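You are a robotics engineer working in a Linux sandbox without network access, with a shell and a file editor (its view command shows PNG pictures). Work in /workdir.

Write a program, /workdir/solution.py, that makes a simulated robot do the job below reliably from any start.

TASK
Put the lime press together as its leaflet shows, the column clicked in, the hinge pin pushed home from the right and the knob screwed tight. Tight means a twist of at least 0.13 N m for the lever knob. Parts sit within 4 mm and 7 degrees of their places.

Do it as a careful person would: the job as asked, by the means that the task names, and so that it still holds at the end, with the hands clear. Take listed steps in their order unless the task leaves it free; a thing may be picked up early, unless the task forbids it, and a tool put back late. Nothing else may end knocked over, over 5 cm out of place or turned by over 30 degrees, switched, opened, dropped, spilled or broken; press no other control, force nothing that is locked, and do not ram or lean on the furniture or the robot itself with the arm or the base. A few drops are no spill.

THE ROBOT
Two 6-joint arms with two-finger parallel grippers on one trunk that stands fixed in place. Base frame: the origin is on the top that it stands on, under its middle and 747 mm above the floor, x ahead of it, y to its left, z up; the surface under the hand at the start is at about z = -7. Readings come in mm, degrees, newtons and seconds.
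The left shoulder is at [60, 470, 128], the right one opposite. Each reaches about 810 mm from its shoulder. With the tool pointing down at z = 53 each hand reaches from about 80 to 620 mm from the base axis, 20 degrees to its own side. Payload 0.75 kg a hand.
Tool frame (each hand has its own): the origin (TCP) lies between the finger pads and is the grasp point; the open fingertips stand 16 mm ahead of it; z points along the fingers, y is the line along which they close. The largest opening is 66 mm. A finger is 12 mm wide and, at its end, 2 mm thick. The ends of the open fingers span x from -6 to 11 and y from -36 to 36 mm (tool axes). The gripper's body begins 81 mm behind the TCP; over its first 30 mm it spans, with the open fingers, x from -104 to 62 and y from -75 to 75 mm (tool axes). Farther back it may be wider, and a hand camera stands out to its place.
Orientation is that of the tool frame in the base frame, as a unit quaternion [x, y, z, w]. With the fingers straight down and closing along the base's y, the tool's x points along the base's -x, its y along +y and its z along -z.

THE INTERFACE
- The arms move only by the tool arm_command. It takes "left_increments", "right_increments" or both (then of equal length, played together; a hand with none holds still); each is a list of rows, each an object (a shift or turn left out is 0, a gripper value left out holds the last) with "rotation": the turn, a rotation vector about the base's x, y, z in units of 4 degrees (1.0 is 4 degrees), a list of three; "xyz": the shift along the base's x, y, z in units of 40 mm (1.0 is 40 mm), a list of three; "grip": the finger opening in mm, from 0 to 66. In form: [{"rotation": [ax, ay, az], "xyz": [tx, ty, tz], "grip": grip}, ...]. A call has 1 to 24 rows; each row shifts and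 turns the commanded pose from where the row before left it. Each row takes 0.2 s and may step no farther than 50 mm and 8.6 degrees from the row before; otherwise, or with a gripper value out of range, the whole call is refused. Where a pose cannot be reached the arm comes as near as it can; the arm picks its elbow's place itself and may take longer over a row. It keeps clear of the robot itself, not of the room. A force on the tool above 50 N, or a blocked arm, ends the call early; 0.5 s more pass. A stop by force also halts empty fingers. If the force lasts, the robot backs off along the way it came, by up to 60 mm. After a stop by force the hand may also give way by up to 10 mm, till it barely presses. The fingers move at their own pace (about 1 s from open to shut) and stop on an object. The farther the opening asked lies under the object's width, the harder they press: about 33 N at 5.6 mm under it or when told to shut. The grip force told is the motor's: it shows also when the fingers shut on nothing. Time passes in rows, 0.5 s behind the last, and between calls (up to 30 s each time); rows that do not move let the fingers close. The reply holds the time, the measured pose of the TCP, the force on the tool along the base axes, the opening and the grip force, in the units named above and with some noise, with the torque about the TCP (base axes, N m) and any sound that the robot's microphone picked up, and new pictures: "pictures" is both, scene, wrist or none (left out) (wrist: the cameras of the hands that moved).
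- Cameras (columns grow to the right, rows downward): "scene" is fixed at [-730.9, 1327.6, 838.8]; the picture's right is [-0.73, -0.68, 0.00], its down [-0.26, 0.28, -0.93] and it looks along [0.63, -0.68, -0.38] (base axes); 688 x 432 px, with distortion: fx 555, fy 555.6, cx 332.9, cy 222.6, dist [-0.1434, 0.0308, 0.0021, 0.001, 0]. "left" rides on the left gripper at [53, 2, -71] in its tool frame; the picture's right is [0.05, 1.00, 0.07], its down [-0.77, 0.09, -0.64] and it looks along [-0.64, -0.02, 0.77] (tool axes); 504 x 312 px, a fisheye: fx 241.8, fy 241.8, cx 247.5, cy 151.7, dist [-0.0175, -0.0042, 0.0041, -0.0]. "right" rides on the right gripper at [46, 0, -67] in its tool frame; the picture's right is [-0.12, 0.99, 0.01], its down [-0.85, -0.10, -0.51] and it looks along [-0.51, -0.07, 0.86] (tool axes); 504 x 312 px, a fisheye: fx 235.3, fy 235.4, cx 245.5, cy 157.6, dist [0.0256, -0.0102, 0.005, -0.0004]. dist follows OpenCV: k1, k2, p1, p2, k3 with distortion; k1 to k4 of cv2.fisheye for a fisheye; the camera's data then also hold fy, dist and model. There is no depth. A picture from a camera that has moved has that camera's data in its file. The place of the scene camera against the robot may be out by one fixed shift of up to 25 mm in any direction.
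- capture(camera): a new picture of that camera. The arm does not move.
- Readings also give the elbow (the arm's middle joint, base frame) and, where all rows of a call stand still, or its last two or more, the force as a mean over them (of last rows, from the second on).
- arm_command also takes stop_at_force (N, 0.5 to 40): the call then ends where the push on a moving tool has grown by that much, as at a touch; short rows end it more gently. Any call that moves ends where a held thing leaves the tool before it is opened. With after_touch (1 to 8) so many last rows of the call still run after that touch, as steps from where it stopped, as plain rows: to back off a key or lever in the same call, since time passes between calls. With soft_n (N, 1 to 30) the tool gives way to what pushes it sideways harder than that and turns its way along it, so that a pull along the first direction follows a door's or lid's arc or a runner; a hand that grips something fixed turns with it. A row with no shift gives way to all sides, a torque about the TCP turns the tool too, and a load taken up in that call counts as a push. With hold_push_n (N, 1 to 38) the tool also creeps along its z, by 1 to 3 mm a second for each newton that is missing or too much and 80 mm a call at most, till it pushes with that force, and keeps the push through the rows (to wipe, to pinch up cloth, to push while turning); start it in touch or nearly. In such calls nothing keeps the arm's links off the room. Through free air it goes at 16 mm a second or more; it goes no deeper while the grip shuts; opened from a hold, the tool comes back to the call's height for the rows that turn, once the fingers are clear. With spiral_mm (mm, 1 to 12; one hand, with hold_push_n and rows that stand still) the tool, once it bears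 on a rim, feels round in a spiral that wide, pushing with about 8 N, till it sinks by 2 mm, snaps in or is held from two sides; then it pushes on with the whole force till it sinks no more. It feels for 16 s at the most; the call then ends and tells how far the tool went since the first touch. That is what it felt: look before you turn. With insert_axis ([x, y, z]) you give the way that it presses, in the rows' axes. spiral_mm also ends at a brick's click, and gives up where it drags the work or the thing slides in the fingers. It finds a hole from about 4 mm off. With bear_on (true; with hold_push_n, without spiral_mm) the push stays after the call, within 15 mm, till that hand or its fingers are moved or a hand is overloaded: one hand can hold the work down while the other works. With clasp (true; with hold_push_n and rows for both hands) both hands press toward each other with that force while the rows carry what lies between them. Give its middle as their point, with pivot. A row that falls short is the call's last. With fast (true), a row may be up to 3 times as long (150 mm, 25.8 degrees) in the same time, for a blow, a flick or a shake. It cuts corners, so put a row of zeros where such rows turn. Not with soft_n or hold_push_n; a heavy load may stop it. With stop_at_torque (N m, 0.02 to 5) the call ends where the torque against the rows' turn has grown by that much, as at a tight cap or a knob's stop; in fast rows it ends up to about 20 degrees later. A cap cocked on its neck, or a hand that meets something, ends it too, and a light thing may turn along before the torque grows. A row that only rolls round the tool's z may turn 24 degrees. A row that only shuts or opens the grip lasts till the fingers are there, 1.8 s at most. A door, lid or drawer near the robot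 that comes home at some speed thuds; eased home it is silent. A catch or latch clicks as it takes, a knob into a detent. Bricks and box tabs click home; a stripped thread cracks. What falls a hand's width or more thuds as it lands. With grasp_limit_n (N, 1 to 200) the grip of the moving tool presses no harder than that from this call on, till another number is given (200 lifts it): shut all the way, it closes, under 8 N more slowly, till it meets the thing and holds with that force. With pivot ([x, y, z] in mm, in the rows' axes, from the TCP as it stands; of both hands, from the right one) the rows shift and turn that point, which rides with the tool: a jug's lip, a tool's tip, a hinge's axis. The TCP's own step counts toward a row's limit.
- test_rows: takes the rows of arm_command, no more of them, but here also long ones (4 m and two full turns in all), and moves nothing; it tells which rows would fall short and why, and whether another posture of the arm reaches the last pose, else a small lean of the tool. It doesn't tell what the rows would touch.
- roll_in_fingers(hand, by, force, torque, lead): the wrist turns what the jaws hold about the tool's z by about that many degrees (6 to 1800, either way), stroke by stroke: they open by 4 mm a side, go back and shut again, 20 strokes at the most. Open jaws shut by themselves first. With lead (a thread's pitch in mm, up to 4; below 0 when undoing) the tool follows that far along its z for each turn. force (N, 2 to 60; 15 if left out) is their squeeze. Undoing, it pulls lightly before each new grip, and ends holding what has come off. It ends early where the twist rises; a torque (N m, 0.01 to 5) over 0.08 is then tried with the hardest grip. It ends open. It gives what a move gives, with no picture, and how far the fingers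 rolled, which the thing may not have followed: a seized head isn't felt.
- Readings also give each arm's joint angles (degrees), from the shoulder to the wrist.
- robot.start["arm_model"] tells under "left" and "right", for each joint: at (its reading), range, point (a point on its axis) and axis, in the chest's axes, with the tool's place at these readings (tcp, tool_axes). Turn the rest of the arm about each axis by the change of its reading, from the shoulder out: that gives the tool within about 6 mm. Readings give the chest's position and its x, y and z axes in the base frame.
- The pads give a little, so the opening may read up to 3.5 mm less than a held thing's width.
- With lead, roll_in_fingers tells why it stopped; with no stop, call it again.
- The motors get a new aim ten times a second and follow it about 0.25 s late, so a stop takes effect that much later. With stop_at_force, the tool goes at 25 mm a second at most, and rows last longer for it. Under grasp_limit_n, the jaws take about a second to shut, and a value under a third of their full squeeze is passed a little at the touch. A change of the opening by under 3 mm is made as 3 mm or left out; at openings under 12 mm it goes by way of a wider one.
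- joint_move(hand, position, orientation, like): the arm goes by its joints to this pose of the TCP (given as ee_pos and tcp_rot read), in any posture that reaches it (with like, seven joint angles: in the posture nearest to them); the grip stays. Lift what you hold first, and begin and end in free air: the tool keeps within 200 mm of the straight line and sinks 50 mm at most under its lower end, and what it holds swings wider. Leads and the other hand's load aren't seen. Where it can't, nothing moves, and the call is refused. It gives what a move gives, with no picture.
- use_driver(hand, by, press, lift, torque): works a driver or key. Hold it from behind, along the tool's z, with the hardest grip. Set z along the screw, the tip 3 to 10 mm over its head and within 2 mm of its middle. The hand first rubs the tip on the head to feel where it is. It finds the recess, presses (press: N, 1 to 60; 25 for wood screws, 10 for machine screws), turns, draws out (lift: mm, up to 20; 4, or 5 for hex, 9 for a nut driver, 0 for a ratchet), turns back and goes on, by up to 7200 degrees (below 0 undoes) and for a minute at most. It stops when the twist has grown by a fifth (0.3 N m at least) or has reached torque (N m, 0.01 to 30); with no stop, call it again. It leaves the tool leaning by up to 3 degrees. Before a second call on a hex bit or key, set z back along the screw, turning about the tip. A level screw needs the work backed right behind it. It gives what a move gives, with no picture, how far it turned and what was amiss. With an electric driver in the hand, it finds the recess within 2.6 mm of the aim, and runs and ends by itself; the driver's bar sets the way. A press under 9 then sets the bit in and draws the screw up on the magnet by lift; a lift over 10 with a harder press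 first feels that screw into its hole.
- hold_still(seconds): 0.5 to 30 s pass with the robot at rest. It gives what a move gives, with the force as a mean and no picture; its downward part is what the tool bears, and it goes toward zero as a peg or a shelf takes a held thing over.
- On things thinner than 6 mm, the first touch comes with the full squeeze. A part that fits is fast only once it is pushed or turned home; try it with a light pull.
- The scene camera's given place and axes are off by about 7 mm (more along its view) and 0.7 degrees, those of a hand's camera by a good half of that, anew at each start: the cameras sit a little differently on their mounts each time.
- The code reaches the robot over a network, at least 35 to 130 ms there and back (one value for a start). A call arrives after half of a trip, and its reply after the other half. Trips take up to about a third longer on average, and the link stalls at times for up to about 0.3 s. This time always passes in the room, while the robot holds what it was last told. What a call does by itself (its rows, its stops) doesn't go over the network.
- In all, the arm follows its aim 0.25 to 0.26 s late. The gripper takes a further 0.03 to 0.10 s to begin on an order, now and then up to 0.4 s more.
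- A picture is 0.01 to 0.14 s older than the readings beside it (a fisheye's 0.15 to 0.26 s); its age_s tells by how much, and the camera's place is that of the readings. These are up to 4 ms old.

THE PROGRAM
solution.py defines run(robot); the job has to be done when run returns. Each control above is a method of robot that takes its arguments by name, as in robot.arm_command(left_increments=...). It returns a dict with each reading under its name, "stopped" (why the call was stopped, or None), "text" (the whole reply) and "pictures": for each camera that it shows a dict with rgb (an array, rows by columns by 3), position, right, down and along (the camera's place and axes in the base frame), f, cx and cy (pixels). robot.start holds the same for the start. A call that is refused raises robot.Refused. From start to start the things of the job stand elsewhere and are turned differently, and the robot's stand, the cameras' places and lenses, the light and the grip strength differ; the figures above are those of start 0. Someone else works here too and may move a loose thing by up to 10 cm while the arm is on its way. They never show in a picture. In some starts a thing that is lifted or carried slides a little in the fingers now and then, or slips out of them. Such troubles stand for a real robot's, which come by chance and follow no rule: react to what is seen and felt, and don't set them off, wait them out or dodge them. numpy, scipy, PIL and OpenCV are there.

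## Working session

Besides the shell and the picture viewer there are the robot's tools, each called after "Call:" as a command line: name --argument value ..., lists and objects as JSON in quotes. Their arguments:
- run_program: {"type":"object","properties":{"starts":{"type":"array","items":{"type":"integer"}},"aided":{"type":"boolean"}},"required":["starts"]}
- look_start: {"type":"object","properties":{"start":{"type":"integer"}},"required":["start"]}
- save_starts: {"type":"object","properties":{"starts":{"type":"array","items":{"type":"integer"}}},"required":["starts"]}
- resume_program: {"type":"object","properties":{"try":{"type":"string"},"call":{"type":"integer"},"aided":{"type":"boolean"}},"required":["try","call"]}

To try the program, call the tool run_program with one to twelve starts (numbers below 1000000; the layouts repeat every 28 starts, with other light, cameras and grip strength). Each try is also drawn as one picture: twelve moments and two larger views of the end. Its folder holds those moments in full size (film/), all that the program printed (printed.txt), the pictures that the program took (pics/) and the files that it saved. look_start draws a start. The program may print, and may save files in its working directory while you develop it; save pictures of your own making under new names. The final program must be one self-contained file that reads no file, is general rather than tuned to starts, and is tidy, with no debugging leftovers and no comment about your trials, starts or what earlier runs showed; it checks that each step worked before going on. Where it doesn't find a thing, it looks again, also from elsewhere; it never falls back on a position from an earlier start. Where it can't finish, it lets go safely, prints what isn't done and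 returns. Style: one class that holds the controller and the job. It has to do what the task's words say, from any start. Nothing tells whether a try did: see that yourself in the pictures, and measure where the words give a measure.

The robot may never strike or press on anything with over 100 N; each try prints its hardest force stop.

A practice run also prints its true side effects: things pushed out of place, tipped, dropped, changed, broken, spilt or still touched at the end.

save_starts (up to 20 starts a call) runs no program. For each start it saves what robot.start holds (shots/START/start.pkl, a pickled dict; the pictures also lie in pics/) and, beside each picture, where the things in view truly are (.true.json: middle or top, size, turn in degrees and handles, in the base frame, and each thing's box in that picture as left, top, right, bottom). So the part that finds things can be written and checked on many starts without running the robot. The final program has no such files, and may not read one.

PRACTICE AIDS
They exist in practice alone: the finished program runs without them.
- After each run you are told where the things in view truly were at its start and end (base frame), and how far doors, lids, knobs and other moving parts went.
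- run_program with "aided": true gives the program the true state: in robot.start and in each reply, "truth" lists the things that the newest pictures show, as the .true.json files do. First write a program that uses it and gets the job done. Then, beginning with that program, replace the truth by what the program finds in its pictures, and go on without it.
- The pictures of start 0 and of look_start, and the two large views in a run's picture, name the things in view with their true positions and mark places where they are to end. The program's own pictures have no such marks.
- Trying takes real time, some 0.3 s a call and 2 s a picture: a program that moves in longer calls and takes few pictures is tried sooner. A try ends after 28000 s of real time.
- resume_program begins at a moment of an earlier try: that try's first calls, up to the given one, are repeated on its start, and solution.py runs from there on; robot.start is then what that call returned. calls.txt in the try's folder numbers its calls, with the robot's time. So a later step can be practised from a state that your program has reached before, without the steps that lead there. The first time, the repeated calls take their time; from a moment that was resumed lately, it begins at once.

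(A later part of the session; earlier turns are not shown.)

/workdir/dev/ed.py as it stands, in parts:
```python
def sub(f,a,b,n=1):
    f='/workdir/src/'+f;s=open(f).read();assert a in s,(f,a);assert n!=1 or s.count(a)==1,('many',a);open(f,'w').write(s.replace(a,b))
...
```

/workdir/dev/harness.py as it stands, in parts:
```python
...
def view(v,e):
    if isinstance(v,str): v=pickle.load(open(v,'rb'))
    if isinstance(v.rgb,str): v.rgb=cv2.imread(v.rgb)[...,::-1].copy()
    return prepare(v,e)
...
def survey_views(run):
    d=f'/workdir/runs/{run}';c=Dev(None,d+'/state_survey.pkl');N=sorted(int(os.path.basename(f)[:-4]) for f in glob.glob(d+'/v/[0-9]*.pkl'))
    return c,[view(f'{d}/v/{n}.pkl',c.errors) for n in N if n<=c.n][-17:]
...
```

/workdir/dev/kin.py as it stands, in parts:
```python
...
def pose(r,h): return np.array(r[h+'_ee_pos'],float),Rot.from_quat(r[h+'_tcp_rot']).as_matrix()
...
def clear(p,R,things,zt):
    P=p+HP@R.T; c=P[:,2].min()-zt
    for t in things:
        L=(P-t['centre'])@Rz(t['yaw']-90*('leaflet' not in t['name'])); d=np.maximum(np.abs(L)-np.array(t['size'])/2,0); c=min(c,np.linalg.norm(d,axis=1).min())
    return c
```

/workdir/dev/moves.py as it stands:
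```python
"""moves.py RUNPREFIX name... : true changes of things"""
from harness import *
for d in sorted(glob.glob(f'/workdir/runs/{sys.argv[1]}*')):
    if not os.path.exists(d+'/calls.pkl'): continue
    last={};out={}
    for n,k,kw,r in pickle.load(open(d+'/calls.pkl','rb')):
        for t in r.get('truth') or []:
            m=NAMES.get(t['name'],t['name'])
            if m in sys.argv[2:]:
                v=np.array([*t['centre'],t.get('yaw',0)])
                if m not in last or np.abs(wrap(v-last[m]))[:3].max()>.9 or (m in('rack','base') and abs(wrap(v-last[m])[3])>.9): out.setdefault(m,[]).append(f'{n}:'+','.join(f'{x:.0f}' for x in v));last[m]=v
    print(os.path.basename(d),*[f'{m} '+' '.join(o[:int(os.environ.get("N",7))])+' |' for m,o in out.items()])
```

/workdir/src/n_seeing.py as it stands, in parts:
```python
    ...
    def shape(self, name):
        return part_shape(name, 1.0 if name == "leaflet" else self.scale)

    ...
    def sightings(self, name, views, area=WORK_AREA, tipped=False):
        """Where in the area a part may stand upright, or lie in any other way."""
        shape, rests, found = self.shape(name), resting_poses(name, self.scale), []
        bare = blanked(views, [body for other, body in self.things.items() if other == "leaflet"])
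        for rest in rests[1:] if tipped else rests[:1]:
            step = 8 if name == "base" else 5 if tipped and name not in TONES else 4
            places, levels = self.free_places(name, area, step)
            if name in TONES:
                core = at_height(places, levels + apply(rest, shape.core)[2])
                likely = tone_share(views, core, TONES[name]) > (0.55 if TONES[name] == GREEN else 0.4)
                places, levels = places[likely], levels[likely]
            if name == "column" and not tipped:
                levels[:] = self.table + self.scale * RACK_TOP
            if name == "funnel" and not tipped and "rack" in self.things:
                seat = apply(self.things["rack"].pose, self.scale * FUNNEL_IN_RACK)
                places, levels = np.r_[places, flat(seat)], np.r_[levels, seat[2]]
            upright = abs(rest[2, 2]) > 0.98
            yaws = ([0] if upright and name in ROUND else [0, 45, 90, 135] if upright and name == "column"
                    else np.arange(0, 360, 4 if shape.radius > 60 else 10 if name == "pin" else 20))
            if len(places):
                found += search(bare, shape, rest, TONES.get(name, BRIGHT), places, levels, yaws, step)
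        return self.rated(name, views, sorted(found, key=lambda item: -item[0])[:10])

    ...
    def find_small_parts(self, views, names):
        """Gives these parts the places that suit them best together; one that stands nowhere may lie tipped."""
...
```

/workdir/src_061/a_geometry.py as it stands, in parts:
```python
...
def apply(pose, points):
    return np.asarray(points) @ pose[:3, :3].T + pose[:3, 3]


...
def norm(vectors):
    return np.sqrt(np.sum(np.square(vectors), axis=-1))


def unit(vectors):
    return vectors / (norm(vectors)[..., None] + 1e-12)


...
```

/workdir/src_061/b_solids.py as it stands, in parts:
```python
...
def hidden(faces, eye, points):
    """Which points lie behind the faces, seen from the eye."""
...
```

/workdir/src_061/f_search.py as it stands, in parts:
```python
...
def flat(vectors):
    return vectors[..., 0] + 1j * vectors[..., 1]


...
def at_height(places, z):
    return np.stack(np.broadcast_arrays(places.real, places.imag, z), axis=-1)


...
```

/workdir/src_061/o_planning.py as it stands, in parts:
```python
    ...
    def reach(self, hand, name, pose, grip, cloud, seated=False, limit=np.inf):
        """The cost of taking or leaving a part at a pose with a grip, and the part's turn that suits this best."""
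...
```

View /tmp/a.png

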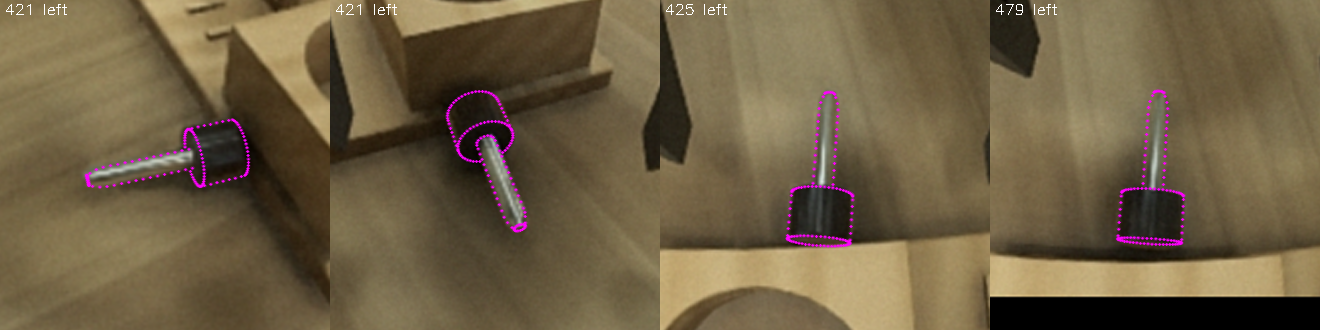

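```bash
cd /workdir; cat src/f_search.py src/d_fit.py; grep -n "def hidden" -A22 src/*.py
```

```text
# ---------------------------------------------------------------- searching the table

# Here places and turns on the table are complex numbers.
CHART_STEP = 2.0
WORK_AREA = (-30 - 600j, 720 + 420j)
VIVID = "vivid"


def flat(vectors):
    return vectors[..., 0] + 1j * vectors[..., 1]


def lattice(low, high, step):
    return np.arange(low.real, high.real, step) + 1j * np.arange(low.imag, high.imag, step)[:, None]


def at_height(places, z):
    return np.stack(np.broadcast_arrays(places.real, places.imag, z), axis=-1)


def tone_share(views, points, tone):
    """In what share of the views each point shows green, black or any vivid colour."""
    hits, count = np.zeros(len(points)), np.full(len(points), 0.3)
    for view in views:
        if tone == GREEN:
            mask = (view.image[..., 3] > 7) & (view.image[..., 1] > 1.08 * view.image[..., 2])
        elif tone == BLACK:
            red = view.image[..., 0]
            mask = (red < 0.6 * np.median(red[view.clear > 0])) | (red < 0.6 * cv2.blur(red, (61, 61)))
            mask &= view.image[..., 3] < 12
        else:
            hue = np.log((view.image[..., 0:3:2] + 20) / (view.image[..., 1:2] + 20))
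            wood = np.median(hue[view.clear > 0], axis=0)
            mask = norm(hue - np.clip(hue @ wood / (wood @ wood), 0, 1.3)[..., None] * wood) > 0.2
        spots = np.clip(project(view, points).round().astype(int), 0, np.subtract(mask.shape[::-1], 1))
        shown = view.clear[spots[:, 1], spots[:, 0]]
        hits += shown * cv2.dilate(mask.astype(np.uint8), np.ones((5, 5)))[spots[:, 1], spots[:, 0]]
        count += shown
    return hits / count


def under(body, places, margin):
    """Which places lie under a body, or within the margin of that."""
    rim = cv2.convexHull(apply(body.pose, body.shape.cloud)[:, :2].astype(np.float32))[:, 0] @ (1, 1j)
    sides = np.roll(rim, -1) - rim
    inside = np.abs(places - rim.mean()) < 2 * body.shape.radius + margin
    inside[inside] = (((places[inside, None] - rim) / sides).imag * np.abs(sides)).min(axis=1, initial=999) > -margin
    return inside


def blanked(views, bodies):
    """The views without what these bodies cover in them."""
    copies = [Record(**{**vars(view), "clear": view.clear.copy()}) for view in views]
    for view, body in itertools.product(copies, bodies):
        points = apply(inverse(view.pose) @ body.pose, body.shape.cloud)
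        spots = pixels(view.lens, points[unit(points)[:, 2] > 0.3]).round().astype(np.int32)
        if len(spots):
            cv2.fillConvexPoly(view.clear, cv2.convexHull(spots), 0)
            cv2.polylines(view.clear, [cv2.convexHull(spots)], True, 0, 7)
    return copies


def chart_of(view, places, z, tone, blur):
    """The view's edges as they fall on a level plane: their doubled direction, the tone's slope, and the mask."""
    spots = cv2.resize(project(view, at_height(cv2.resize(places.view(float).reshape(*places.shape, 2), None, fx=0.25,
                                                          fy=0.25) @ (1, 1j), z)), places.shape[::-1])
    image, clear = sample(view.image, spots), sample(view.clear, spots, cv2.INTER_NEAREST)
    dx, dy = (cv2.Sobel(image, -1, k, 1 - k, scale=1 / 8) for k in (1, 0))
    xx, yy, xy = (np.einsum("ijk,ijk->ij", a, b) for a, b in ((dx, dx), (dy, dy), (dx, dy)))
    gain, tone = clear / (xx + yy + np.float32(view.grain ** 2)), unit(np.array(tone)).astype(np.float32)
    field = np.dstack([(xx - yy) * gain, 2 * xy * gain, dx @ tone * np.sqrt(gain), dy @ tone * np.sqrt(gain)])
    return cv2.GaussianBlur(field, (0, 0), blur / CHART_STEP), clear


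def templates_of(shape, rest, tone, count):
    """Edge points of the resting shape from 24 sides and 4 heights, and what a chart should hold at them."""
    points, wanted = [], []
    for side, rise in np.ndindex(24, 4):
        eye = apply(turn("z", 15 * side) @ turn("y", -35 - 15 * rise), (max(350, 2 * shape.radius), 0, 0))
        local, normal, weight, tones, _ = contours(shape, apply(inverse(rest), eye))
        chosen = np.searchsorted(np.cumsum(weight), weight.sum() * (np.arange(count) + 0.5) / count)
        way = np.exp(-1j * np.angle(flat(normal[chosen] @ rest[:3, :3].T)))
        points.append(apply(rest, local[chosen]))
        wanted.append(np.c_[way ** 2, -way * (tones[chosen] @ unit(np.array(tone)))])
    return np.array(points, np.float32), np.array(wanted, np.complex64)


def search(views, shape, rest, tone, places, levels, yaws, step, count=40):
    """The poses in which the resting shape best matches the views, with their scores.

    Each of the places, which lie a step apart, is tried at its level and with each of the yaws.
    """
    points, wanted = templates_of(shape, rest, tone, count)
    offsets, heights, floor = flat(points), points[..., 2], levels.min()
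    turns = np.tile(np.exp(1j * np.radians(yaws)), len(places)).astype(np.complex64)
    places, levels = np.repeat(places, len(yaws)).astype(np.complex64), np.repeat(levels, len(yaws)).astype(np.float32)
    border = (np.abs(offsets).max() + min(1.5 * heights.max(), 300) + 10) * (1 + 1j)
    corner = complex(places.real.min(), places.imag.min()) - border
    area = lattice(corner, complex(places.real.max(), places.imag.max()) + border, CHART_STEP)
    total, shown = np.zeros(len(places)), np.full(len(places), 0.1 * len(views))
    for view in views:
        field, clear = chart_of(view, area, floor, tone, 0.4 * step)
        foot, height = complex(flat(view.pose[:3, 3])), float(view.pose[2, 3])
        reach = cv2.dilate(clear, np.ones((int(shape.radius / CHART_STEP),) * 2))
        cell = (places - corner) / CHART_STEP
        rise = np.degrees(np.arctan2(height - levels, np.abs(foot - places)))
        near = np.flatnonzero((reach[cell.imag.astype(int), cell.real.astype(int)] > 0) & (rise > 25))
        for some in np.array_split(near, 1 + len(near) // 4000) if len(near) else ():
            side = np.round(np.angle((foot - places[some]) / turns[some], deg=True) / 15).astype(int) % 24
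            kind = 4 * side + np.clip(np.round((rise[some] - 35) / 15), 0, 3).astype(int)
            stretch = float(height - floor) / np.maximum(height - levels[some, None] - heights[kind], 20)
            spots = (places[some, None] - foot + turns[some, None] * offsets[kind]) * stretch + complex(foot - corner)
            spots = (spots / CHART_STEP).view(np.float32).reshape(len(some), count, 2)
            match = np.einsum("ijk,ijk->ki", cv2.remap(field, spots, None, cv2.INTER_LINEAR).view(np.complex64),
                              wanted[kind])
            weight = np.sin(np.radians(rise[some])) ** 2 / count
            total[some] += weight * (match[0] / turns[some] ** 2 + match[1] / turns[some]).real
            shown[some] += weight * cv2.remap(clear, spots, None, cv2.INTER_NEAREST).sum(axis=1)
    score, found = total / shown, []
    while len(found) < 4 and score.max() > 0.6 * (found[0][0] if found else 0):
        best = score.argmax()
        pose = shift(*at_height(places[best], levels[best])) @ turn("z", np.angle(turns[best], deg=True)) @ rest
        found.append((score[best], pose))
        score[(np.abs(places - places[best]) < 25) & ((turns / turns[best]).real > 0)] = 0
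    return found


def turned_by_hole(views, knob):
    """The knob's pose.  Its outline is much the same either way up, but its hole shows as a darker spot."""
    centre, length = apply(knob.pose, knob.shape.middle), knob.shape.middle[2]
    rises = np.linspace(-0.999, 0.999, 900)
    ways = at_height(np.sqrt(1 - rises ** 2) * np.exp(2.4j * np.arange(900)), rises)
    across, mouths = unit(np.cross(ways, UP)), centre + length * ways
    ring = np.stack([across * np.cos(k / 2) + np.cross(ways, across) * np.sin(k / 2) for k in range(12)], axis=1)
    depth, shown = np.zeros(len(ways)), np.full(len(ways), 0.1)
    for view in views:
        inner, outer = (project(view, mouths[:, None] + share * length * ring) for share in (0.12, 0.47))
        sight = view.pose[:3, 3] - mouths
        weight = np.clip(4 * dot(unit(sight), ways) - 1.2, 0, 1) * (150 / norm(sight)) ** 3
        weight *= sample(view.clear, outer, cv2.INTER_NEAREST).min(axis=1)
        inner, outer = (np.sort(sample(view.image, spots)[..., :3].mean(axis=2)) + 6 for spots in (inner, outer))
        depth, shown = depth + weight * np.log(outer[:, 1] / inner.mean(axis=1)), shown + weight
    down = -knob.pose[:3, 2]
    if (depth / shown).max() > 0.3:
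        down = ways[np.argmax(depth / shown)]
    elif shown[np.argmax(ways @ down)] > 1:
        down = -UP
    swing = Rotation.align_vectors([down], [-knob.pose[:3, 2]])[0].as_matrix()
    return pose_of(centre, swing) @ shift(*-centre) @ knob.pose

# ---------------------------------------------------------------- fitting shapes to pictures

# How far the true edge of a part may lie from that of its shape.
SHAPE_SLOP = 0.25


def channels(rgb):
    """The smoothed picture with its greenness as a fourth channel."""
    image = cv2.GaussianBlur(rgb.astype(np.float32), (0, 0), 0.7)
    return np.dstack([image, 150 * (image[..., 1] - image[..., 0]) / (image[..., 1] + image[..., 0] + 30)])


def body_of(shape, pose, spread=None, about=None, hand=None):
    """A shape at a pose.  With a spread (three shifts and turns in the frame about) a fit may move it."""
    about = shift(*apply(pose, shape.middle)) if about is None else about
    return Record(shape=shape, pose=pose, spread=spread, about=about, hand=hand, support=0.0, seen=0.0)


def visible_edges(view, body, bodies):
    """The body's edge points that show in a view, with their pixels and normals there."""
    eye = view.pose[:3, 3]
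    local, normal, weight, tone, keep = contours(body.shape, apply(inverse(body.pose), eye))
    world = apply(body.pose, local)
    spots = project(view, world)
    shown = sample(view.clear, spots[None], cv2.INTER_NEAREST)[0] > 0 if len(spots) else np.zeros(0, bool)
    for other in bodies:
        if other is not body:
            middle = apply(other.pose, other.shape.middle) - eye
            near = np.flatnonzero(shown & (norm(np.cross(unit(world - eye), middle)) < other.shape.radius))
            if len(near):
                back = inverse(other.pose)
                lifted = world[near] + 1.5 * unit(eye - world[near])
                shown[near] = ~hidden(other.shape.faces, apply(back, eye), apply(back, lifted))
    across = project(view, apply(body.pose, local + 0.1 * normal)) - spots
    coil = project(view, apply(body.pose, local + body.shape.marks["pitch"][keep, None] * UP)) - spots
    coil *= ((norm(coil) > 4) & tone.any(axis=1))[:, None]
    zoom = view.lens.focal[0] / norm(world[shown] - eye)
    return Record(view=view, body=body, local=local[shown], spots=spots[shown], across=unit(across[shown]),
                  weight=np.minimum(weight[shown] * zoom / 4, 1.5), tone=tone[shown], slop=SHAPE_SLOP * zoom,
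                  coil=coil[shown])


def find_steps(edges, reach):
    """Adds the steps in colour that cross each edge point's normal: their offsets and how plain they are."""
    offsets = np.arange(-reach - 1, reach + 1.1, 0.5)
    across, aside = edges.across[:, None], (edges.across @ [[0, 1], [-1, 0]])[:, None]
    line = edges.spots[:, None] + offsets[:, None] * across
    rows = [sample(edges.view.image, line + k * aside, cv2.INTER_CUBIC) for k in (-1.5, 0, 1.5)]
    if edges.coil.any():
        # The outline of a coil is where the picture turns from even to ribbed.
        turns = [sample(edges.view.image, line + k * edges.coil[:, None]) for k in np.linspace(-2, 1, 22)]
        ribs = np.min([norm(np.ptp(turns[first:first + 8], axis=0)) for first in (0, 7, 14)], axis=0)
        ribs = 20 * np.log(ribs + 3 * edges.view.grain)[..., None] * edges.tone[:, None]
        rows = np.where(edges.coil.any(axis=1)[:, None, None], ribs, rows)
    mean = sum(rows) / 3
    step = mean[:, :-2] - mean[:, 2:]
    slope = norm(step)
    suits = 0.4 + 0.6 * np.clip(2 * dot(unit(step[:, 1:-1]), edges.tone[:, None]), -0.5, 1)
    suits[~edges.tone.any(axis=1)] = 1
    skew = norm(rows[2] - rows[0])[:, 2:-2] / 3
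    before, peak, after = slope[:, :-2], slope[:, 1:-1], slope[:, 2:]
    plain = (peak > before) * (peak >= after) * peak ** 2 / (peak ** 2 + edges.view.grain ** 2)
    plain *= (peak ** 2 / (peak ** 2 + 2 * skew ** 2 + 1e-6)) ** 2
    plain *= suits ** 2 * peak / (ndimage.maximum_filter1d(suits * peak, 13, axis=1) + 1e-6)
    place = offsets[2:-2] + 0.25 * np.clip((after - before) / (2 * peak - before - after + 1e-6), -1, 1)
    best = np.argsort(-plain, axis=1)[:, :6]
    edges.place, edges.plain = (np.take_along_axis(x, best, axis=1) for x in (place, plain))


def pull_of(edges, blur):
    """World points, their pixel gradients, how far the picture's steps pull them, and how surely."""
    world = apply(edges.body.pose, edges.local)
    spots = project(edges.view, world[None] + 0.1 * np.eye(4, 3)[:, None])
    slope = dot(spots[:3] - spots[3], edges.across).T / 0.1
    miss = edges.place - dot(spots[3] - edges.spots, edges.across)[:, None]
    share = edges.plain * np.exp(-0.5 * miss ** 2 / (blur ** 2 + edges.slop[:, None] ** 2))
    total = share.sum(axis=1)
    return world, slope, dot(share ** 2, miss) / (dot(share, share) + 1e-12), total / (total + 0.15)


def twist_rows(world, slope, frame):
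    axes = frame[:3, :3]
    return np.c_[slope @ axes, np.radians(np.cross(world - frame[:3, 3], slope) @ axes)]


def gather_edges(views, bodies, blockers, reach):
    found = [visible_edges(view, body, [*bodies, *blockers]) for view in views for body in bodies]
    found = [edges for edges in found if len(edges.spots) > 3]
    for edges in found:
        find_steps(edges, reach)
    return found


def fit(views, bodies, blockers=(), blurs=(4, 2, 1), leader=None):
    """Moves the bodies that have a spread onto the edges in the views, and rates how well all are borne out.

    Each view may be a little off, except against what its own hand holds.  With a leader, things are placed
    as that hand sees them.
    """
    wobble = {hand: np.repeat((0.4, 0.08), 3) * (1 if leader is None else 0.1 if hand == leader else 3)
              for hand in HANDS}
    views = [Record(**{**vars(view), "about": view.pose, "spread": wobble[view.hand]}) for view in views]
    free = [body for body in bodies if body.spread is not None] + views
    starts = [item.pose for item in free]
    slot = {id(item): slice(6 * k, 6 * k + 6) for k, item in enumerate(free)}
    prior = np.concatenate([item.spread for item in free]) ** -2.0
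    state, found = np.zeros(len(prior)), []
    for blur in blurs:
        found = gather_edges(views, bodies, blockers, 2 + 2.5 * blur)
        for softness in blur * np.array([1, 1, 0.85, 0.7, 0.6]):
            normal, drive = np.diag(prior), -prior * state
            for edges in found:
                world, slope, miss, sure = pull_of(edges, softness)
                rows = np.zeros((len(world), len(state)))
                if edges.body.spread is not None:
                    rows[:, slot[id(edges.body)]] = twist_rows(world, slope, edges.body.about)
                if edges.body.hand != edges.view.hand:
                    rows[:, slot[id(edges.view)]] = -twist_rows(world, slope, edges.view.about)
                weighted = rows.T * (edges.weight * sure / ((0.7 + 0.3 * softness) ** 2 + edges.slop ** 2))
                normal, drive = normal + weighted @ rows, drive + weighted @ miss
            state += np.linalg.solve(normal, drive)
            for item, start in zip(free, starts):
                item.pose = item.about @ from_six(state[slot[id(item)]]) @ inverse(item.about) @ start
    for body in bodies:
        own = [edges for edges in found if edges.body is body]
        body.seen = sum(edges.weight.sum() for edges in own)
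        body.support = sum(edges.weight @ pull_of(edges, 0.6)[3] for edges in own) / (body.seen + 3)
    return views

src/b_solids.py:107:def hidden(faces, eye, points):
src/b_solids.py-108-    """Which points lie behind the faces, seen from the eye."""
src/b_solids.py-109-    a, b, c = (faces - eye).transpose(1, 0, 2)
src/b_solids.py-110-    volume = dot(np.cross(a, b), c)
src/b_solids.py-111-    front = volume < -1e-6
src/b_solids.py-112-    a, b, c, sight = a[front], b[front], c[front], (points - eye).astype(np.float32)
src/b_solids.py-113-    u, v, w = (sight @ (np.cross(p, q) / volume[front, None]).T.astype(np.float32)
src/b_solids.py-114-               for p, q in ((b, c), (c, a), (a, b)))
src/b_solids.py-115-    return ((u >= 0) & (v >= 0) & (w >= 0) & (u + v + w > 1.002)).any(axis=1)
src/b_solids.py-116-
src/b_solids.py-117-
src/b_solids.py-118-def contours(shape, eye):
src/b_solids.py-119-    """The outlines and creases that show from the eye: points, normals, weights and the tones inside them."""
src/b_solids.py-120-    marks = shape.marks
src/b_solids.py-121-    facing = dot(marks["normals"], (eye - marks["point"])[:, None]) > 0
src/b_solids.py-122-    fold = dot(marks["normals"][:, 0], marks["normals"][:, 1])
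src/b_solids.py-123-    keep = np.flatnonzero((facing[:, 0] != facing[:, 1]) | ((fold < 0.75) & facing[:, 0]))
src/b_solids.py-124-    lifted = marks["point"][keep] + 0.25 * unit(marks["normals"][keep].sum(axis=1))
src/b_solids.py-125-    keep = keep[~hidden(shape.faces, eye, lifted)]
src/b_solids.py-126-    marks, facing, fold = marks[keep], facing[keep], fold[keep, None]
src/b_solids.py-127-    sight, out = unit(eye - marks["point"]), unit(marks["normals"].sum(axis=1))
src/b_solids.py-128-    rim = facing[:, :1] != facing[:, 1:]
src/b_solids.py-129-    across = np.cross(marks["along"], sight)
```

```bash
cd /workdir/dev; grep -h "^scale" ../runs/06[2-8]_*/log.txt ../runs/070*/log.txt | awk '{for(i=5;i<=NF;i++){n=substr($i,1,3);v=substr($i,4);a[n]=a[n]" "v}} END{for(n in a){cmd="echo "a[n]" | tr \" \" \"\\n\" | sort -n | head -6 | tr \"\\n\" \" \""; printf n": "; system(cmd); print ""}}'; cat > t53.py <<'E'
from harness import *
import multiprocessing as mp
def one(d):
    run=os.path.basename(d);c,V=survey_views(run);t=np.array(c.truth['pin']['centre']) if 'pin' in c.truth else None
    for n in ('cup','funnel','cone','spring','pin','knob'): c.things.pop(n)
    keep=lib.search;S=[]
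    def spy(*a): r=keep(*a);S.extend(r);S.append(a[4]);return r
    lib.search=spy;t0=time.time();B=c.sightings('pin',V);lib.search=keep
    P=S.pop()
    return run,f'{time.time()-t0:.1f}s n{len(P)} near {np.abs(P-flat(t)).min():.0f}',[f"{'*' if norm(apply(b.pose,b.shape.middle)-t)<16 else ''}{b.merit-b.support:.2f}/{b.support:.2f}" for b in B]
if __name__=='__main__':
    D=[d for d in sorted(glob.glob('/workdir/runs/06[2-8]_*')+glob.glob('/workdir/runs/070*')) if os.path.exists(d+'/state_survey.pkl')]
    for r in mp.Pool(4).imap(one,D): print(r[0],r[1],*r[2])
E
nproc; python t53.py
```

```text
bas: 40 41 42 42 42 43 
con: 55 57 58 61 61 64 
kno: 80 82 82 82 83 83 
hea: 57 57 58 59 60 60 
lev: 53 56 57 57 57 57 
pin: 36 58 58 59 59 60 
spr: 37 38 39 39 41 43 
fun: 46 46 47 48 48 48 
cup: 40 50 52 53 53 54 
lea: 62 64 65 65 66 66 
hol: 62 64 65 65 66 66 
col: 60 60 63 63 64 65 
rac: 61 62 63 63 64 64 
2
062_start84 3.3s n2504 near 2 *0.53/0.59 0.46/0.47 0.34/0.36 0.34/0.36
062_start85 4.0s n2519 near 11 *0.66/0.71 0.46/0.51 0.41/0.39
062_start86 3.0s n1660 near 2 *0.70/0.72 0.51/0.43 0.44/0.45 0.47/0.38
062_start87 4.4s n3260 near 5 *0.69/0.70 0.46/0.40 0.42/0.35
062_start88 2.9s n2646 near 2 *0.70/0.67 0.48/0.45 0.49/0.41
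062_start89 2.8s n1544 near 1 *0.69/0.69 0.53/0.46 0.46/0.41
062_start90 3.2s n3155 near 2 *0.56/0.67 0.45/0.46 0.37/0.41 0.37/0.34
062_start91 5.2s n4080 near 5 *0.63/0.70 0.44/0.44 0.43/0.42 0.46/0.37
062_start92 3.5s n2249 near 0 *0.67/0.67 0.48/0.44 0.41/0.37
062_start93 3.6s n2592 near 1 *0.61/0.64 0.46/0.44 0.40/0.49 0.39/0.35
062_start94 1.8s n2338 near 4 *0.70/0.70 0.56/0.46
062_start95 4.2s n2884 near 4 *0.67/0.61 0.65/0.51 0.53/0.40 0.49/0.37
066_start100 3.5s n2569 near 5 *0.59/0.68 0.46/0.44 0.40/0.37 0.39/0.30
066_start101 2.4s n2400 near 1 *0.65/0.70 0.42/0.48
066_start102 3.1s n2759 near 9 *0.70/0.67 0.55/0.46 0.46/0.41
066_start103 3.5s n3006 near 3 *0.70/0.66 0.50/0.50 0.48/0.44
066_start104 3.4s n2685 near 5 *0.67/0.66 0.52/0.49
066_start105 1.7s n1731 near 0 *0.69/0.69 0.48/0.48 0.43/0.51
066_start106 4.5s n2365 near 4 *0.63/0.64 0.47/0.46 0.47/0.43 0.44/0.33
066_start107 3.2s n1474 near 3 *0.65/0.71 0.42/0.42 0.43/0.41
066_start96 4.1s n3151 near 1 *0.58/0.65 0.36/0.44 0.41/0.38 0.36/0.35
066_start97 1.9s n2299 near 2 *0.68/0.68 0.51/0.47 0.48/0.44
066_start98 2.6s n2655 near 1 *0.65/0.68 0.43/0.46 0.48/0.39 0.44/0.39
066_start99 2.3s n2233 near 3 *0.59/0.73
067_start108 2.8s n2156 near 6 *0.65/0.72 0.42/0.45 0.44/0.39
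067_start109 4.2s n3746 near 0 *0.57/0.65 0.42/0.53 0.38/0.38 0.35/0.32
067_start110 3.1s n2169 near 3 *0.70/0.67 0.52/0.52
067_start111 2.1s n1362 near 9 *0.33/0.59 0.37/0.39 0.33/0.32 0.31/0.29
067_start112 3.7s n2742 near 2 *0.52/0.58 0.52/0.47 0.35/0.47 0.36/0.45
067_start113 4.3s n4006 near 10 *0.65/0.69 0.49/0.55 0.41/0.40 0.41/0.38
067_start114 3.4s n2533 near 2 *0.66/0.68 0.51/0.46 0.51/0.45 0.51/0.44
067_start115 2.4s n2773 near 7 *0.70/0.71 0.47/0.44 0.43/0.42
067_start116 3.2s n3390 near 2 *0.70/0.67 0.45/0.41
067_start117 3.1s n1958 near 1 *0.70/0.69 0.52/0.46 0.51/0.41
067_start118 4.0s n4291 near 0 *0.62/0.67 0.48/0.43 0.37/0.54 0.37/0.43
067_start119 3.9s n3935 near 5 *0.59/0.69 0.39/0.54 0.45/0.44 0.42/0.46
068_start112 3.8s n2743 near 2 *0.51/0.58 0.50/0.47 0.38/0.32 0.40/0.29
068_start114 2.5s n2387 near 2 *0.64/0.68 0.50/0.45 0.49/0.45 0.48/0.46
068_start120 2.7s n2388 near 0 *0.66/0.70 0.49/0.48
068_start121 3.0s n2744 near 1 *0.57/0.64 0.39/0.44 0.41/0.40 0.38/0.33
068_start122 3.6s n3355 near 4 *0.70/0.71 0.50/0.47
068_start123 3.4s n3206 near 4 *0.67/0.60 0.67/0.51 0.46/0.39 0.44/0.35
068_start124 3.3s n2254 near 1 *0.59/0.67 0.48/0.41 0.38/0.38 0.37/0.37
068_start125 3.7s n2829 near 2 *0.70/0.72 0.55/0.47 0.49/0.43
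068_start126 2.8s n2202 near 1 *0.60/0.72 0.43/0.47 0.42/0.41 0.42/0.38
068_start127 2.0s n3142 near 3 *0.65/0.70
068_start128 3.3s n3536 near 2 *0.65/0.71 0.42/0.39 0.45/0.34
068_start129 2.3s n2877 near 1 *0.66/0.71 0.48/0.53
070_start130 4.2s n3156 near 9 *0.69/0.69 0.51/0.46 0.42/0.40 0.41/0.36
070_start131 3.2s n2105 near 1 *0.70/0.67 0.52/0.53 0.51/0.46
070_start132 3.1s n2433 near 2 *0.67/0.69 0.45/0.45
070_start133 1.9s n2813 near 1 *0.62/0.66 0.42/0.52 0.43/0.45 0.45/0.36
070_start134 4.4s n2906 near 2 *0.54/0.66 0.41/0.46 0.42/0.38 0.42/0.32
070_start135 2.6s n1720 near 0 *0.62/0.65 0.41/0.44 0.41/0.38
070_start136 2.0s n1450 near 8 *0.64/0.72 0.39/0.39
070_start137 2.1s n2911 near 0 *0.57/0.65 0.38/0.43 0.38/0.41 0.38/0.23
070_start138 1.6s n2252 near 3 *0.70/0.68 0.58/0.53
070_start139 1.6s n1960 near 7 0.36/0.36 0.33/0.39 0.32/0.37 0.35/0.33
```

```bash
cd /workdir/dev; cp -r ../src /tmp/src_070; cat > t54.py <<'E'
"""find_small_parts on all logged surveys: errors and margins"""
from harness import *
import multiprocessing as mp
SM=('cup','funnel','cone','spring','pin','knob')
def one(d):
    run=os.path.basename(d);c,V=survey_views(run)
    for n in SM: c.things.pop(n)
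    keep=c.sightings;S={}
    def spy(n,*a,**k): S[n]=keep(n,*a,**k);return S[n]
    c.sightings=spy;t0=time.process_time();c.find_small_parts(V,SM);out=[]
    for n in SM:
        t=np.array(c.truth[n]['centre']);ok=lambda b:norm((apply(b.pose,b.shape.middle)-t))<20
        good=[b for b in S[n] if ok(b)];bad=[b for b in S[n] if not ok(b)]
        out.append(f"{n[:3]}{'' if n in c.things and ok(c.things[n]) else ' WRONG'} {good[0].merit*100 if good else 0:.0f}/{bad[0].merit*100 if bad else 0:.0f}")
    return run[2:3]+run[9:],f'{time.process_time()-t0:.0f}s',*out
if __name__=='__main__':
    D=[d for p in sys.argv[1:] for d in sorted(glob.glob('/workdir/runs/'+p)) if os.path.exists(d+'/state_survey.pkl')]
    for r in mp.Pool(2).imap(one,D): print(*r,flush=True)
E
python t54.py '067*' '068_start12*' '070*' > /tmp/before.txt; cat /tmp/before.txt
```

```text
7108 6s cup 120/0 fun 104/76 con 143/0 spr 91/72 pin 137/87 kno 154/0
7109 7s cup 125/0 fun 97/75 con 143/0 spr 102/0 pin 122/95 kno 154/0
7110 6s cup 115/74 fun 109/77 con 146/0 spr 120/0 pin 137/104 kno 153/0
7111 6s cup 112/0 fun 106/66 con 146/0 spr 101/61 pin 92/76 kno 153/0
7112 6s cup 123/0 fun 106/77 con 137/0 spr 104/0 pin 110/99 kno 154/0
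7113 6s cup 121/0 fun 98/78 con 107/0 spr 108/0 pin 134/103 kno 153/0
7114 6s cup 111/83 fun 123/77 con 144/0 spr 100/0 pin 134/96 kno 154/0
7115 12s cup 108/0 fun 70/65 con 141/0 spr 122/0 pin 141/90 kno 154/0
7116 6s cup 111/84 fun 119/70 con 144/0 spr 120/0 pin 137/86 kno 153/0
7117 6s cup 114/83 fun 111/82 con 133/0 spr 91/61 pin 139/0 kno 153/110
7118 7s cup 119/0 fun 94/80 con 124/77 spr 120/0 pin 129/91 kno 154/0
7119 7s cup 123/0 fun 87/74 con 119/76 spr 111/0 pin 128/93 kno 154/0
8120 6s cup 118/82 fun 103/77 con 137/0 spr 113/74 pin 136/97 kno 153/0
8121 7s cup 127/75 fun 117/76 con 145/0 spr 123/70 pin 122/83 kno 153/0
8122 6s cup 113/89 fun 118/81 con 114/0 spr 116/65 pin 141/97 kno 153/0
8123 6s cup 107/86 fun 117/76 con 144/0 spr 99/64 pin 127/118 kno 153/0
8124 6s cup 112/90 fun 105/83 con 123/76 spr 97/0 pin 126/89 kno 154/0
8125 6s cup 114/64 fun 93/81 con 148/0 spr 129/0 pin 142/102 kno 154/0
8126 6s cup 118/85 fun 119/73 con 149/0 spr 105/0 pin 132/89 kno 154/0
8127 6s cup 114/76 fun 116/72 con 129/0 spr 109/75 pin 135/0 kno 152/0
8128 6s cup 119/78 fun 108/78 con 131/0 spr 109/68 pin 136/81 kno 154/0
8129 6s cup 128/84 fun 124/73 con 147/0 spr 81/61 pin 137/101 kno 154/0
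0130 7s cup 120/0 fun 114/72 con 142/0 spr 89/53 pin 137/98 kno 154/0
0131 6s cup 114/74 fun 122/69 con 111/72 spr 92/72 pin 137/105 kno 154/0
0132 6s cup 114/74 fun 113/74 con 143/0 spr 110/0 pin 136/90 kno 153/0
0133 6s cup 104/82 fun 108/79 con 137/0 spr 103/59 pin 128/95 kno 154/0
0134 7s cup 118/67 fun 98/70 con 145/0 spr 119/0 pin 120/86 kno 154/0
0135 6s cup 111/67 fun 107/72 con 146/0 spr 106/81 pin 127/85 kno 153/0
0136 6s cup 105/62 fun 105/77 con 143/0 spr 114/68 pin 136/78 kno 154/0
0137 6s cup 127/0 fun 98/77 con 138/0 spr 101/0 pin 122/81 kno 154/0
0138 6s cup 108/73 fun 109/77 con 144/0 spr 111/69 pin 138/111 kno 153/0
0139 6s cup 120/0 fun 116/69 con 148/0 spr 114/67 pin WRONG 0/72 kno 153/0
```

```bash
cd /workdir/dev; grep -n "def prepare" -A16 ../src/*.py; grep -n "core" ../src/b_solids.py; grep -n "tone_share\|search(\|blanked(" ../src/*.py
```

```text
../src/e_calibrate.py:16:def prepare(view, errors):
../src/e_calibrate.py-17-    """Readies a new view for fitting."""
../src/e_calibrate.py-18-    place_view(view, errors)
../src/e_calibrate.py-19-    view.clear = clear_of_fingers(view.lens, inverse(view.tool) @ view.pose, view.opening, view.rgb.shape)
../src/e_calibrate.py-20-    view.image = channels(view.rgb)
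../src/e_calibrate.py-21-    steps = norm(view.image[::2, 1::2] - view.image[::2, ::2])
../src/e_calibrate.py-22-    view.grain = 1.5 + 2 * np.percentile(steps[view.clear[::2, ::2] > 0], 35)
../src/e_calibrate.py-23-    return view
../src/e_calibrate.py-24-
../src/e_calibrate.py-25-
../src/e_calibrate.py-26-def finger_sight(views):
../src/e_calibrate.py-27-    """A view in which the room is evened out, so that only the open fingers show."""
../src/e_calibrate.py-28-    image = channels(np.percentile([view.rgb for view in views], 65, axis=0))
../src/e_calibrate.py-29-    return Record(**{**vars(views[0]), "image": image, "grain": 12.0,
../src/e_calibrate.py-30-                     "clear": np.pad(np.ones(np.subtract(image.shape[:2], 8), np.uint8), 4),
../src/e_calibrate.py-31-                     "fingers": body_of(fingertips(views[0].opening), np.eye(4), hand=views[0].hand)})
../src/e_calibrate.py-32-
../src/f_search.py:23:def tone_share(views, points, tone):
../src/f_search.py:53:def blanked(views, bodies):
../src/f_search.py:90:def search(views, shape, rest, tone, places, levels, yaws, step, count=40):
../src/n_seeing.py:62:        bare = blanked(views, [body for other, body in self.things.items() if other == "leaflet"])
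../src/n_seeing.py:68:                likely = tone_share(views, core, TONES[name]) > (0.55 if TONES[name] == GREEN else 0.4)
../src/n_seeing.py:79:                found += search(bare, shape, rest, TONES.get(name, BRIGHT), places, levels, yaws, step)
../src/n_seeing.py:107:            found = search(views, self.shape(name), np.eye(4), tone, places, np.full(len(places), self.table), yaws, 14)
../src/n_seeing.py:114:        vivid = tone_share(blanked(views, self.things.values()), at_height(places.ravel(), self.table + 30), VIVID)
```

```bash
cd /workdir/dev; python - <<'E'
from ed import *
sub('f_search.py','''def tone_share(views, points, tone):
''','''def in_sight(view, points, screens):
    """Which of the points none of these bodies hides in the view."""
    eye, shown = view.pose[:3, 3], np.ones(len(points), bool)
    for body in screens:
        middle = apply(body.pose, body.shape.middle) - eye
        near = np.flatnonzero(shown & (norm(np.cross(unit(points - eye), middle)) < body.shape.radius))
        shown[near] = ~hidden(apply(body.pose, body.shape.faces), eye, points[near])
    return shown


def tone_share(views, points, tone, screens=()):
''')
sub('f_search.py','''        shown = view.clear[spots[:, 1], spots[:, 0]]
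''','''        shown = view.clear[spots[:, 1], spots[:, 0]] > 0
        shown[shown] = in_sight(view, points[shown], screens)
''')
sub('f_search.py','yaws, step, count=40):','yaws, step, screens=(), count=40):')
sub('f_search.py','''    offsets, heights, floor = flat(points), points[..., 2], levels.min()
''','''    offsets, heights, floor = flat(points), points[..., 2], levels.min()
    tops = at_height(places, levels + 0.8 * heights.max())
''')
sub('f_search.py','''        near = np.flatnonzero((reach[cell.imag.astype(int), cell.real.astype(int)] > 0) & (rise > 25))
''','''        near = ((reach[cell.imag.astype(int), cell.real.astype(int)] > 0) & (rise > 25))[::len(yaws)]
        near[near] = in_sight(view, tops[near], screens)
        near = np.flatnonzero(np.repeat(near, len(yaws)))
''')
sub('n_seeing.py','''        for rest in rests[1:] if tipped else rests[:1]:
''','''        screens = [body for other, body in self.things.items() if other == "rack"]
        for rest in rests[1:] if tipped else rests[:1]:
''')
sub('n_seeing.py','tone_share(views, core, TONES[name])','tone_share(views, core, TONES[name], screens)')
sub('n_seeing.py','places, levels, yaws, step)','places, levels, yaws, step, screens)')
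E
python t54.py '067*' '068_start12*' '070*' > /tmp/after.txt; cat /tmp/after.txt
```

```text
7108 6s cup 120/0 fun 104/76 con 143/0 spr 91/72 pin 137/87 kno 154/0
7109 7s cup 125/0 fun 97/75 con 143/0 spr 102/0 pin 125/96 kno 154/0
7110 6s cup 115/74 fun 109/77 con 146/0 spr 120/0 pin 137/104 kno 153/0
7111 6s cup 112/0 fun 106/66 con 146/0 spr 101/61 pin 108/78 kno 153/0
7112 6s cup 123/0 fun 106/77 con 137/0 spr 104/0 pin 110/99 kno 154/0
7113 6s cup 121/0 fun 98/78 con 107/0 spr 108/0 pin 134/103 kno 153/0
7114 6s cup 111/83 fun 123/77 con 144/0 spr 100/0 pin 134/96 kno 154/0
7115 13s cup 108/0 fun 70/65 con 141/0 spr 122/0 pin 141/90 kno 154/0
7116 6s cup 111/84 fun 119/70 con 144/0 spr 120/0 pin 137/86 kno 153/0
7117 6s cup 114/83 fun 111/82 con 133/0 spr 91/61 pin 139/0 kno 153/110
7118 7s cup 119/0 fun 94/80 con 124/77 spr 120/0 pin 129/91 kno 154/0
7119 7s cup 123/0 fun 87/74 con 119/76 spr 111/0 pin 128/93 kno 154/0
8120 6s cup 118/82 fun 103/77 con 137/0 spr 113/74 pin 136/97 kno 153/0
8121 7s cup 127/75 fun 117/76 con 145/0 spr 123/70 pin 124/86 kno 153/0
8122 6s cup 113/89 fun 118/81 con 114/0 spr 116/65 pin 141/97 kno 153/0
8123 6s cup 107/86 fun 117/76 con 144/0 spr 99/64 pin 127/118 kno 153/0
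8124 6s cup 112/90 fun 105/83 con 123/76 spr 97/0 pin 126/89 kno 154/0
8125 6s cup 114/64 fun 93/81 con 148/0 spr 129/0 pin 142/102 kno 154/0
8126 6s cup 118/85 fun 119/73 con 149/0 spr 105/0 pin 132/89 kno 154/0
8127 6s cup 114/76 fun 116/72 con 129/0 spr 109/75 pin 135/0 kno 152/0
8128 6s cup 119/78 fun 108/78 con 131/0 spr 109/68 pin 136/81 kno 154/0
8129 6s cup 128/84 fun 124/73 con 147/0 spr 81/61 pin 138/102 kno 154/0
0130 7s cup 120/0 fun 114/72 con 142/0 spr 89/53 pin 137/98 kno 154/0
0131 6s cup 114/74 fun 122/69 con 111/72 spr 92/72 pin 137/105 kno 154/0
0132 6s cup 114/74 fun 113/74 con 143/0 spr 110/0 pin 136/90 kno 153/0
0133 6s cup 104/82 fun 108/79 con 137/0 spr 103/59 pin 128/95 kno 154/0
0134 7s cup 118/67 fun 98/70 con 145/0 spr 119/0 pin 120/86 kno 154/0
0135 6s cup 111/67 fun 107/72 con 146/0 spr 106/81 pin 127/85 kno 153/0
0136 5s cup 105/62 fun 105/77 con 143/0 spr 114/68 pin 136/78 kno 154/0
0137 6s cup 127/0 fun 98/77 con 138/0 spr 101/0 pin 122/81 kno 154/0
0138 6s cup 108/73 fun 109/77 con 144/0 spr 111/69 pin 138/111 kno 153/0
0139 6s cup 120/0 fun 116/69 con 148/0 spr 114/67 pin 103/79 kno 153/0
```

```bash
cd /workdir/dev; H=24 ./lg 070_start132 50 165; N=30 python moves.py 070_start132 base cone; echo; H=22 ./lg 070_start138 150 330;  N=30 python moves.py 070_start138 base; H=40 ./lg 070_start138 1020 1160
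```

```text
55 # grasp knob right c0.0 [0 0 26 0 180 0]
58 m1 knob s0.80/45 [.6 1.5 -.8 .1 -.2 0]
65 adv .3 n6 [.8 -.4 -.3] r0.1 F [0 1 3]
66 grip 30.0 33.0
69 m1 knob s0.80/47 [1 .9 -1.5 0 .9 0]
72 m1 knob s0.81/47 [.1 -.1 -.3 0 -.1 0]
76 adv -1.2 n4 [1 -.1 1.2] r0.3 F [-1 -1 0]
80 adv 7.6 n4 [-1.6 -.8 -7.7] r0.8 F [1 0 15]
86 m1 knob s0.80/46 [.4 1.1 -1.1 .4 -.1 .2]
86 # grasp base right c0.6 [0 -1 65 122 122 -11]
89 m1 base s0.70/217 [-.1 .1 1.1 0 -.6 -.2]
95 adv .6 n5 [-.4 .4 -.6] r0.1 F [1 1 2]
96 grip 41.3 32.7
136 STOPPED stopped in row 1 (right hand): the arm was blocked; the commanded pose is now the measured one
136 !! Trying again, as the base doesn't slide.
150 m1 press s0.66/445 [.4 -.3 -2.5 -.1 .3 .6]
site [327.01 -55.29] 176.89 [] 1 17.94
151 # grasp column left c0.8 [-5 0 97 0 135 0]
154 m1 column s0.79/133 [1.6 -.1 .3 -.2 -.6 -.5]
160 adv .4 n5 [0 .8 -.6] r0.3 F [-2 1 0]
161 grip 13.0 32.7
165 m1 column s0.82/102 [.8 -.5 -.5 .1 1.2 .4]
070_start132 base 5:415,-71,42,-95 147:276,-52,42,-93 245:276,-52,42,-94 | cone 5:126,-105,17,54 461:44,-108,17,55 512:45,-110,57,54 515:250,-54,144,11 526:252,-49,132,11 554:251,-51,112,10 704:251,-51,113,10 810:250,-50,113,17 |

157 m1 press s0.74/190 [.8 -2 1.7 -.1 0 .4]
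158 # grasp column left c1.1 [-7 0 100 0 125 0]
161 m1 column s0.78/115 [.5 .4 -2.1 .1 .8 .1]
168 adv -.0 n6 [0 .4 0] r0.2 F [-1 2 1]
169 grip 13.8 33.6
173 m1 column s0.79/110 [.1 -.4 .4 -.2 -.9 .2]
176 m1 column s0.82/112 [.5 0 -.2 0 0 0]
181 m3NO press s0.18/179 [-19.7 15.1 -1.4 0 0 .4]
181 !! Trying again, as the base isn't where it was.
189 adv -1.8 n7 [-.3 .4 -1.8] r0.1 F [1 -1 -5]
193 m1 column s0.83/111 [.1 0 .2 .1 .1 -.1]
197 adv -.8 n4 [.4 0 .8] r0.3 F [0 1 0]
204 adv 3.5 n7 [-.6 -.4 -3.5] r0.3 F [1 3 4]
210 m1 column s0.80/122 [.9 -.2 -.5 -.1 .4 -.6]
220 m3NO press s0.13/409 [-4.8 -9.6 6.5 0 0 -1.8]
246 m1 base s0.68/420 [-.2 -.5 0 .4 -.1 .4]
273 m2 column s0.62/291 [-.5 -.2 -1 0 -.2 .5]
site [209.28 -149.57] 143.12 [] 5 22.03
273 # grasp base right c0.0 [0 -2 67 127 127 0]
277 m1 base s0.70/188 [.1 .6 .5 -.4 -.1 0]
283 adv .9 n5 [.3 0 -.9] r0.2 F [1 1 2]
284 grip 42.9 32.4
070_start138 base 5:430,-197,36,-58 157:191,-137,36,-138 181:126,-131,36,-137 303:166,-120,36,-128 558:165,-123,36,-130 1091:164,-129,36,-133 1107:162,-136,36,-138 1127:158,-143,36,-141 1155:157,-145,36,-142 |
1020 m press s0.54/401 [-.1 .2 .7 0 0 0] lever s0.48/255 [-.1 -.5 .6 -2.1 1.7 -.1] pin s0.64/65 [.3 0 -.4 0 0 0]
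1021 grip .0 22.4
1035 adv 1.1 n12 [-1.7 0 -.6] r0.2 F [6 0 0]
1035 drive [28.91 1.02 2.67] lever [-.5 2.4 3]
1067 drove 1/1,4 1/5,5 3/6,6 3/3,5 5/9,8 7/9,8 9/9,10 16/4,9 b-1
1075 m lever s0.56/186 [-2.9 -1.1 0 .1 0 1.6]
1075 m1 pin s0.68/36 [-.8 .1 -1 .5 -.6 -2.1]
1082 adv -.1 n7 [.1 -.1 .1] r0.1 F [4 6 2]
1083 grip 23.9 32.9
1091 m lever s0.53/176 [-3.2 -7.4 -.5 0 0 -1.2]
1091 m5 pin s0.71/35 [-5.2 -6.3 1.9 -21 -22 1.7]
1098 adv -.4 n7 [.5 -.5 .4] r0.1 F [1 2 3]
1099 grip 24.2 33.6
1107 m lever s0.66/185 [-1 -5.7 .1 0 0 -3.8]
1107 m5 pin s0.67/34 [-5.6 -8.5 -1.2 1.7 -1.6 -2.5]
1114 adv .2 n7 [.9 .4 -.2] r0.3 F [2 6 2]
1115 grip 24.4 33.2
1120 !! Trying again, as the pin isn't home.
1130 m3 press s0.57/778 [-6 -20.3 .5 -.1 0 -12]
1137 m6 lever s0.57/257 [1.3 10.6 2.3 5.2 -5.8 8.6]
1137 m3 pin s0.66/59 [13.7 12.7 1.6 .6 -1.2 4.6]
1140 m lever s0.60/172 [.6 0 .8 0 0 -.1]
1140 m1 pin s0.63/38 [-.8 .9 -1.6 -.4 .5 2.4]
1146 adv -.3 n6 [.5 .2 .3] r0.1 F [1 3 3]
1147 grip 37.4 33.5
1152 ## fitted pin 1152
1152 # grasp knob right c2.2 [0 0 27 0 180 0]
1155 m1 knob s0.79/38 [-.5 -.8 -.9 -.1 .2 -.1]
```

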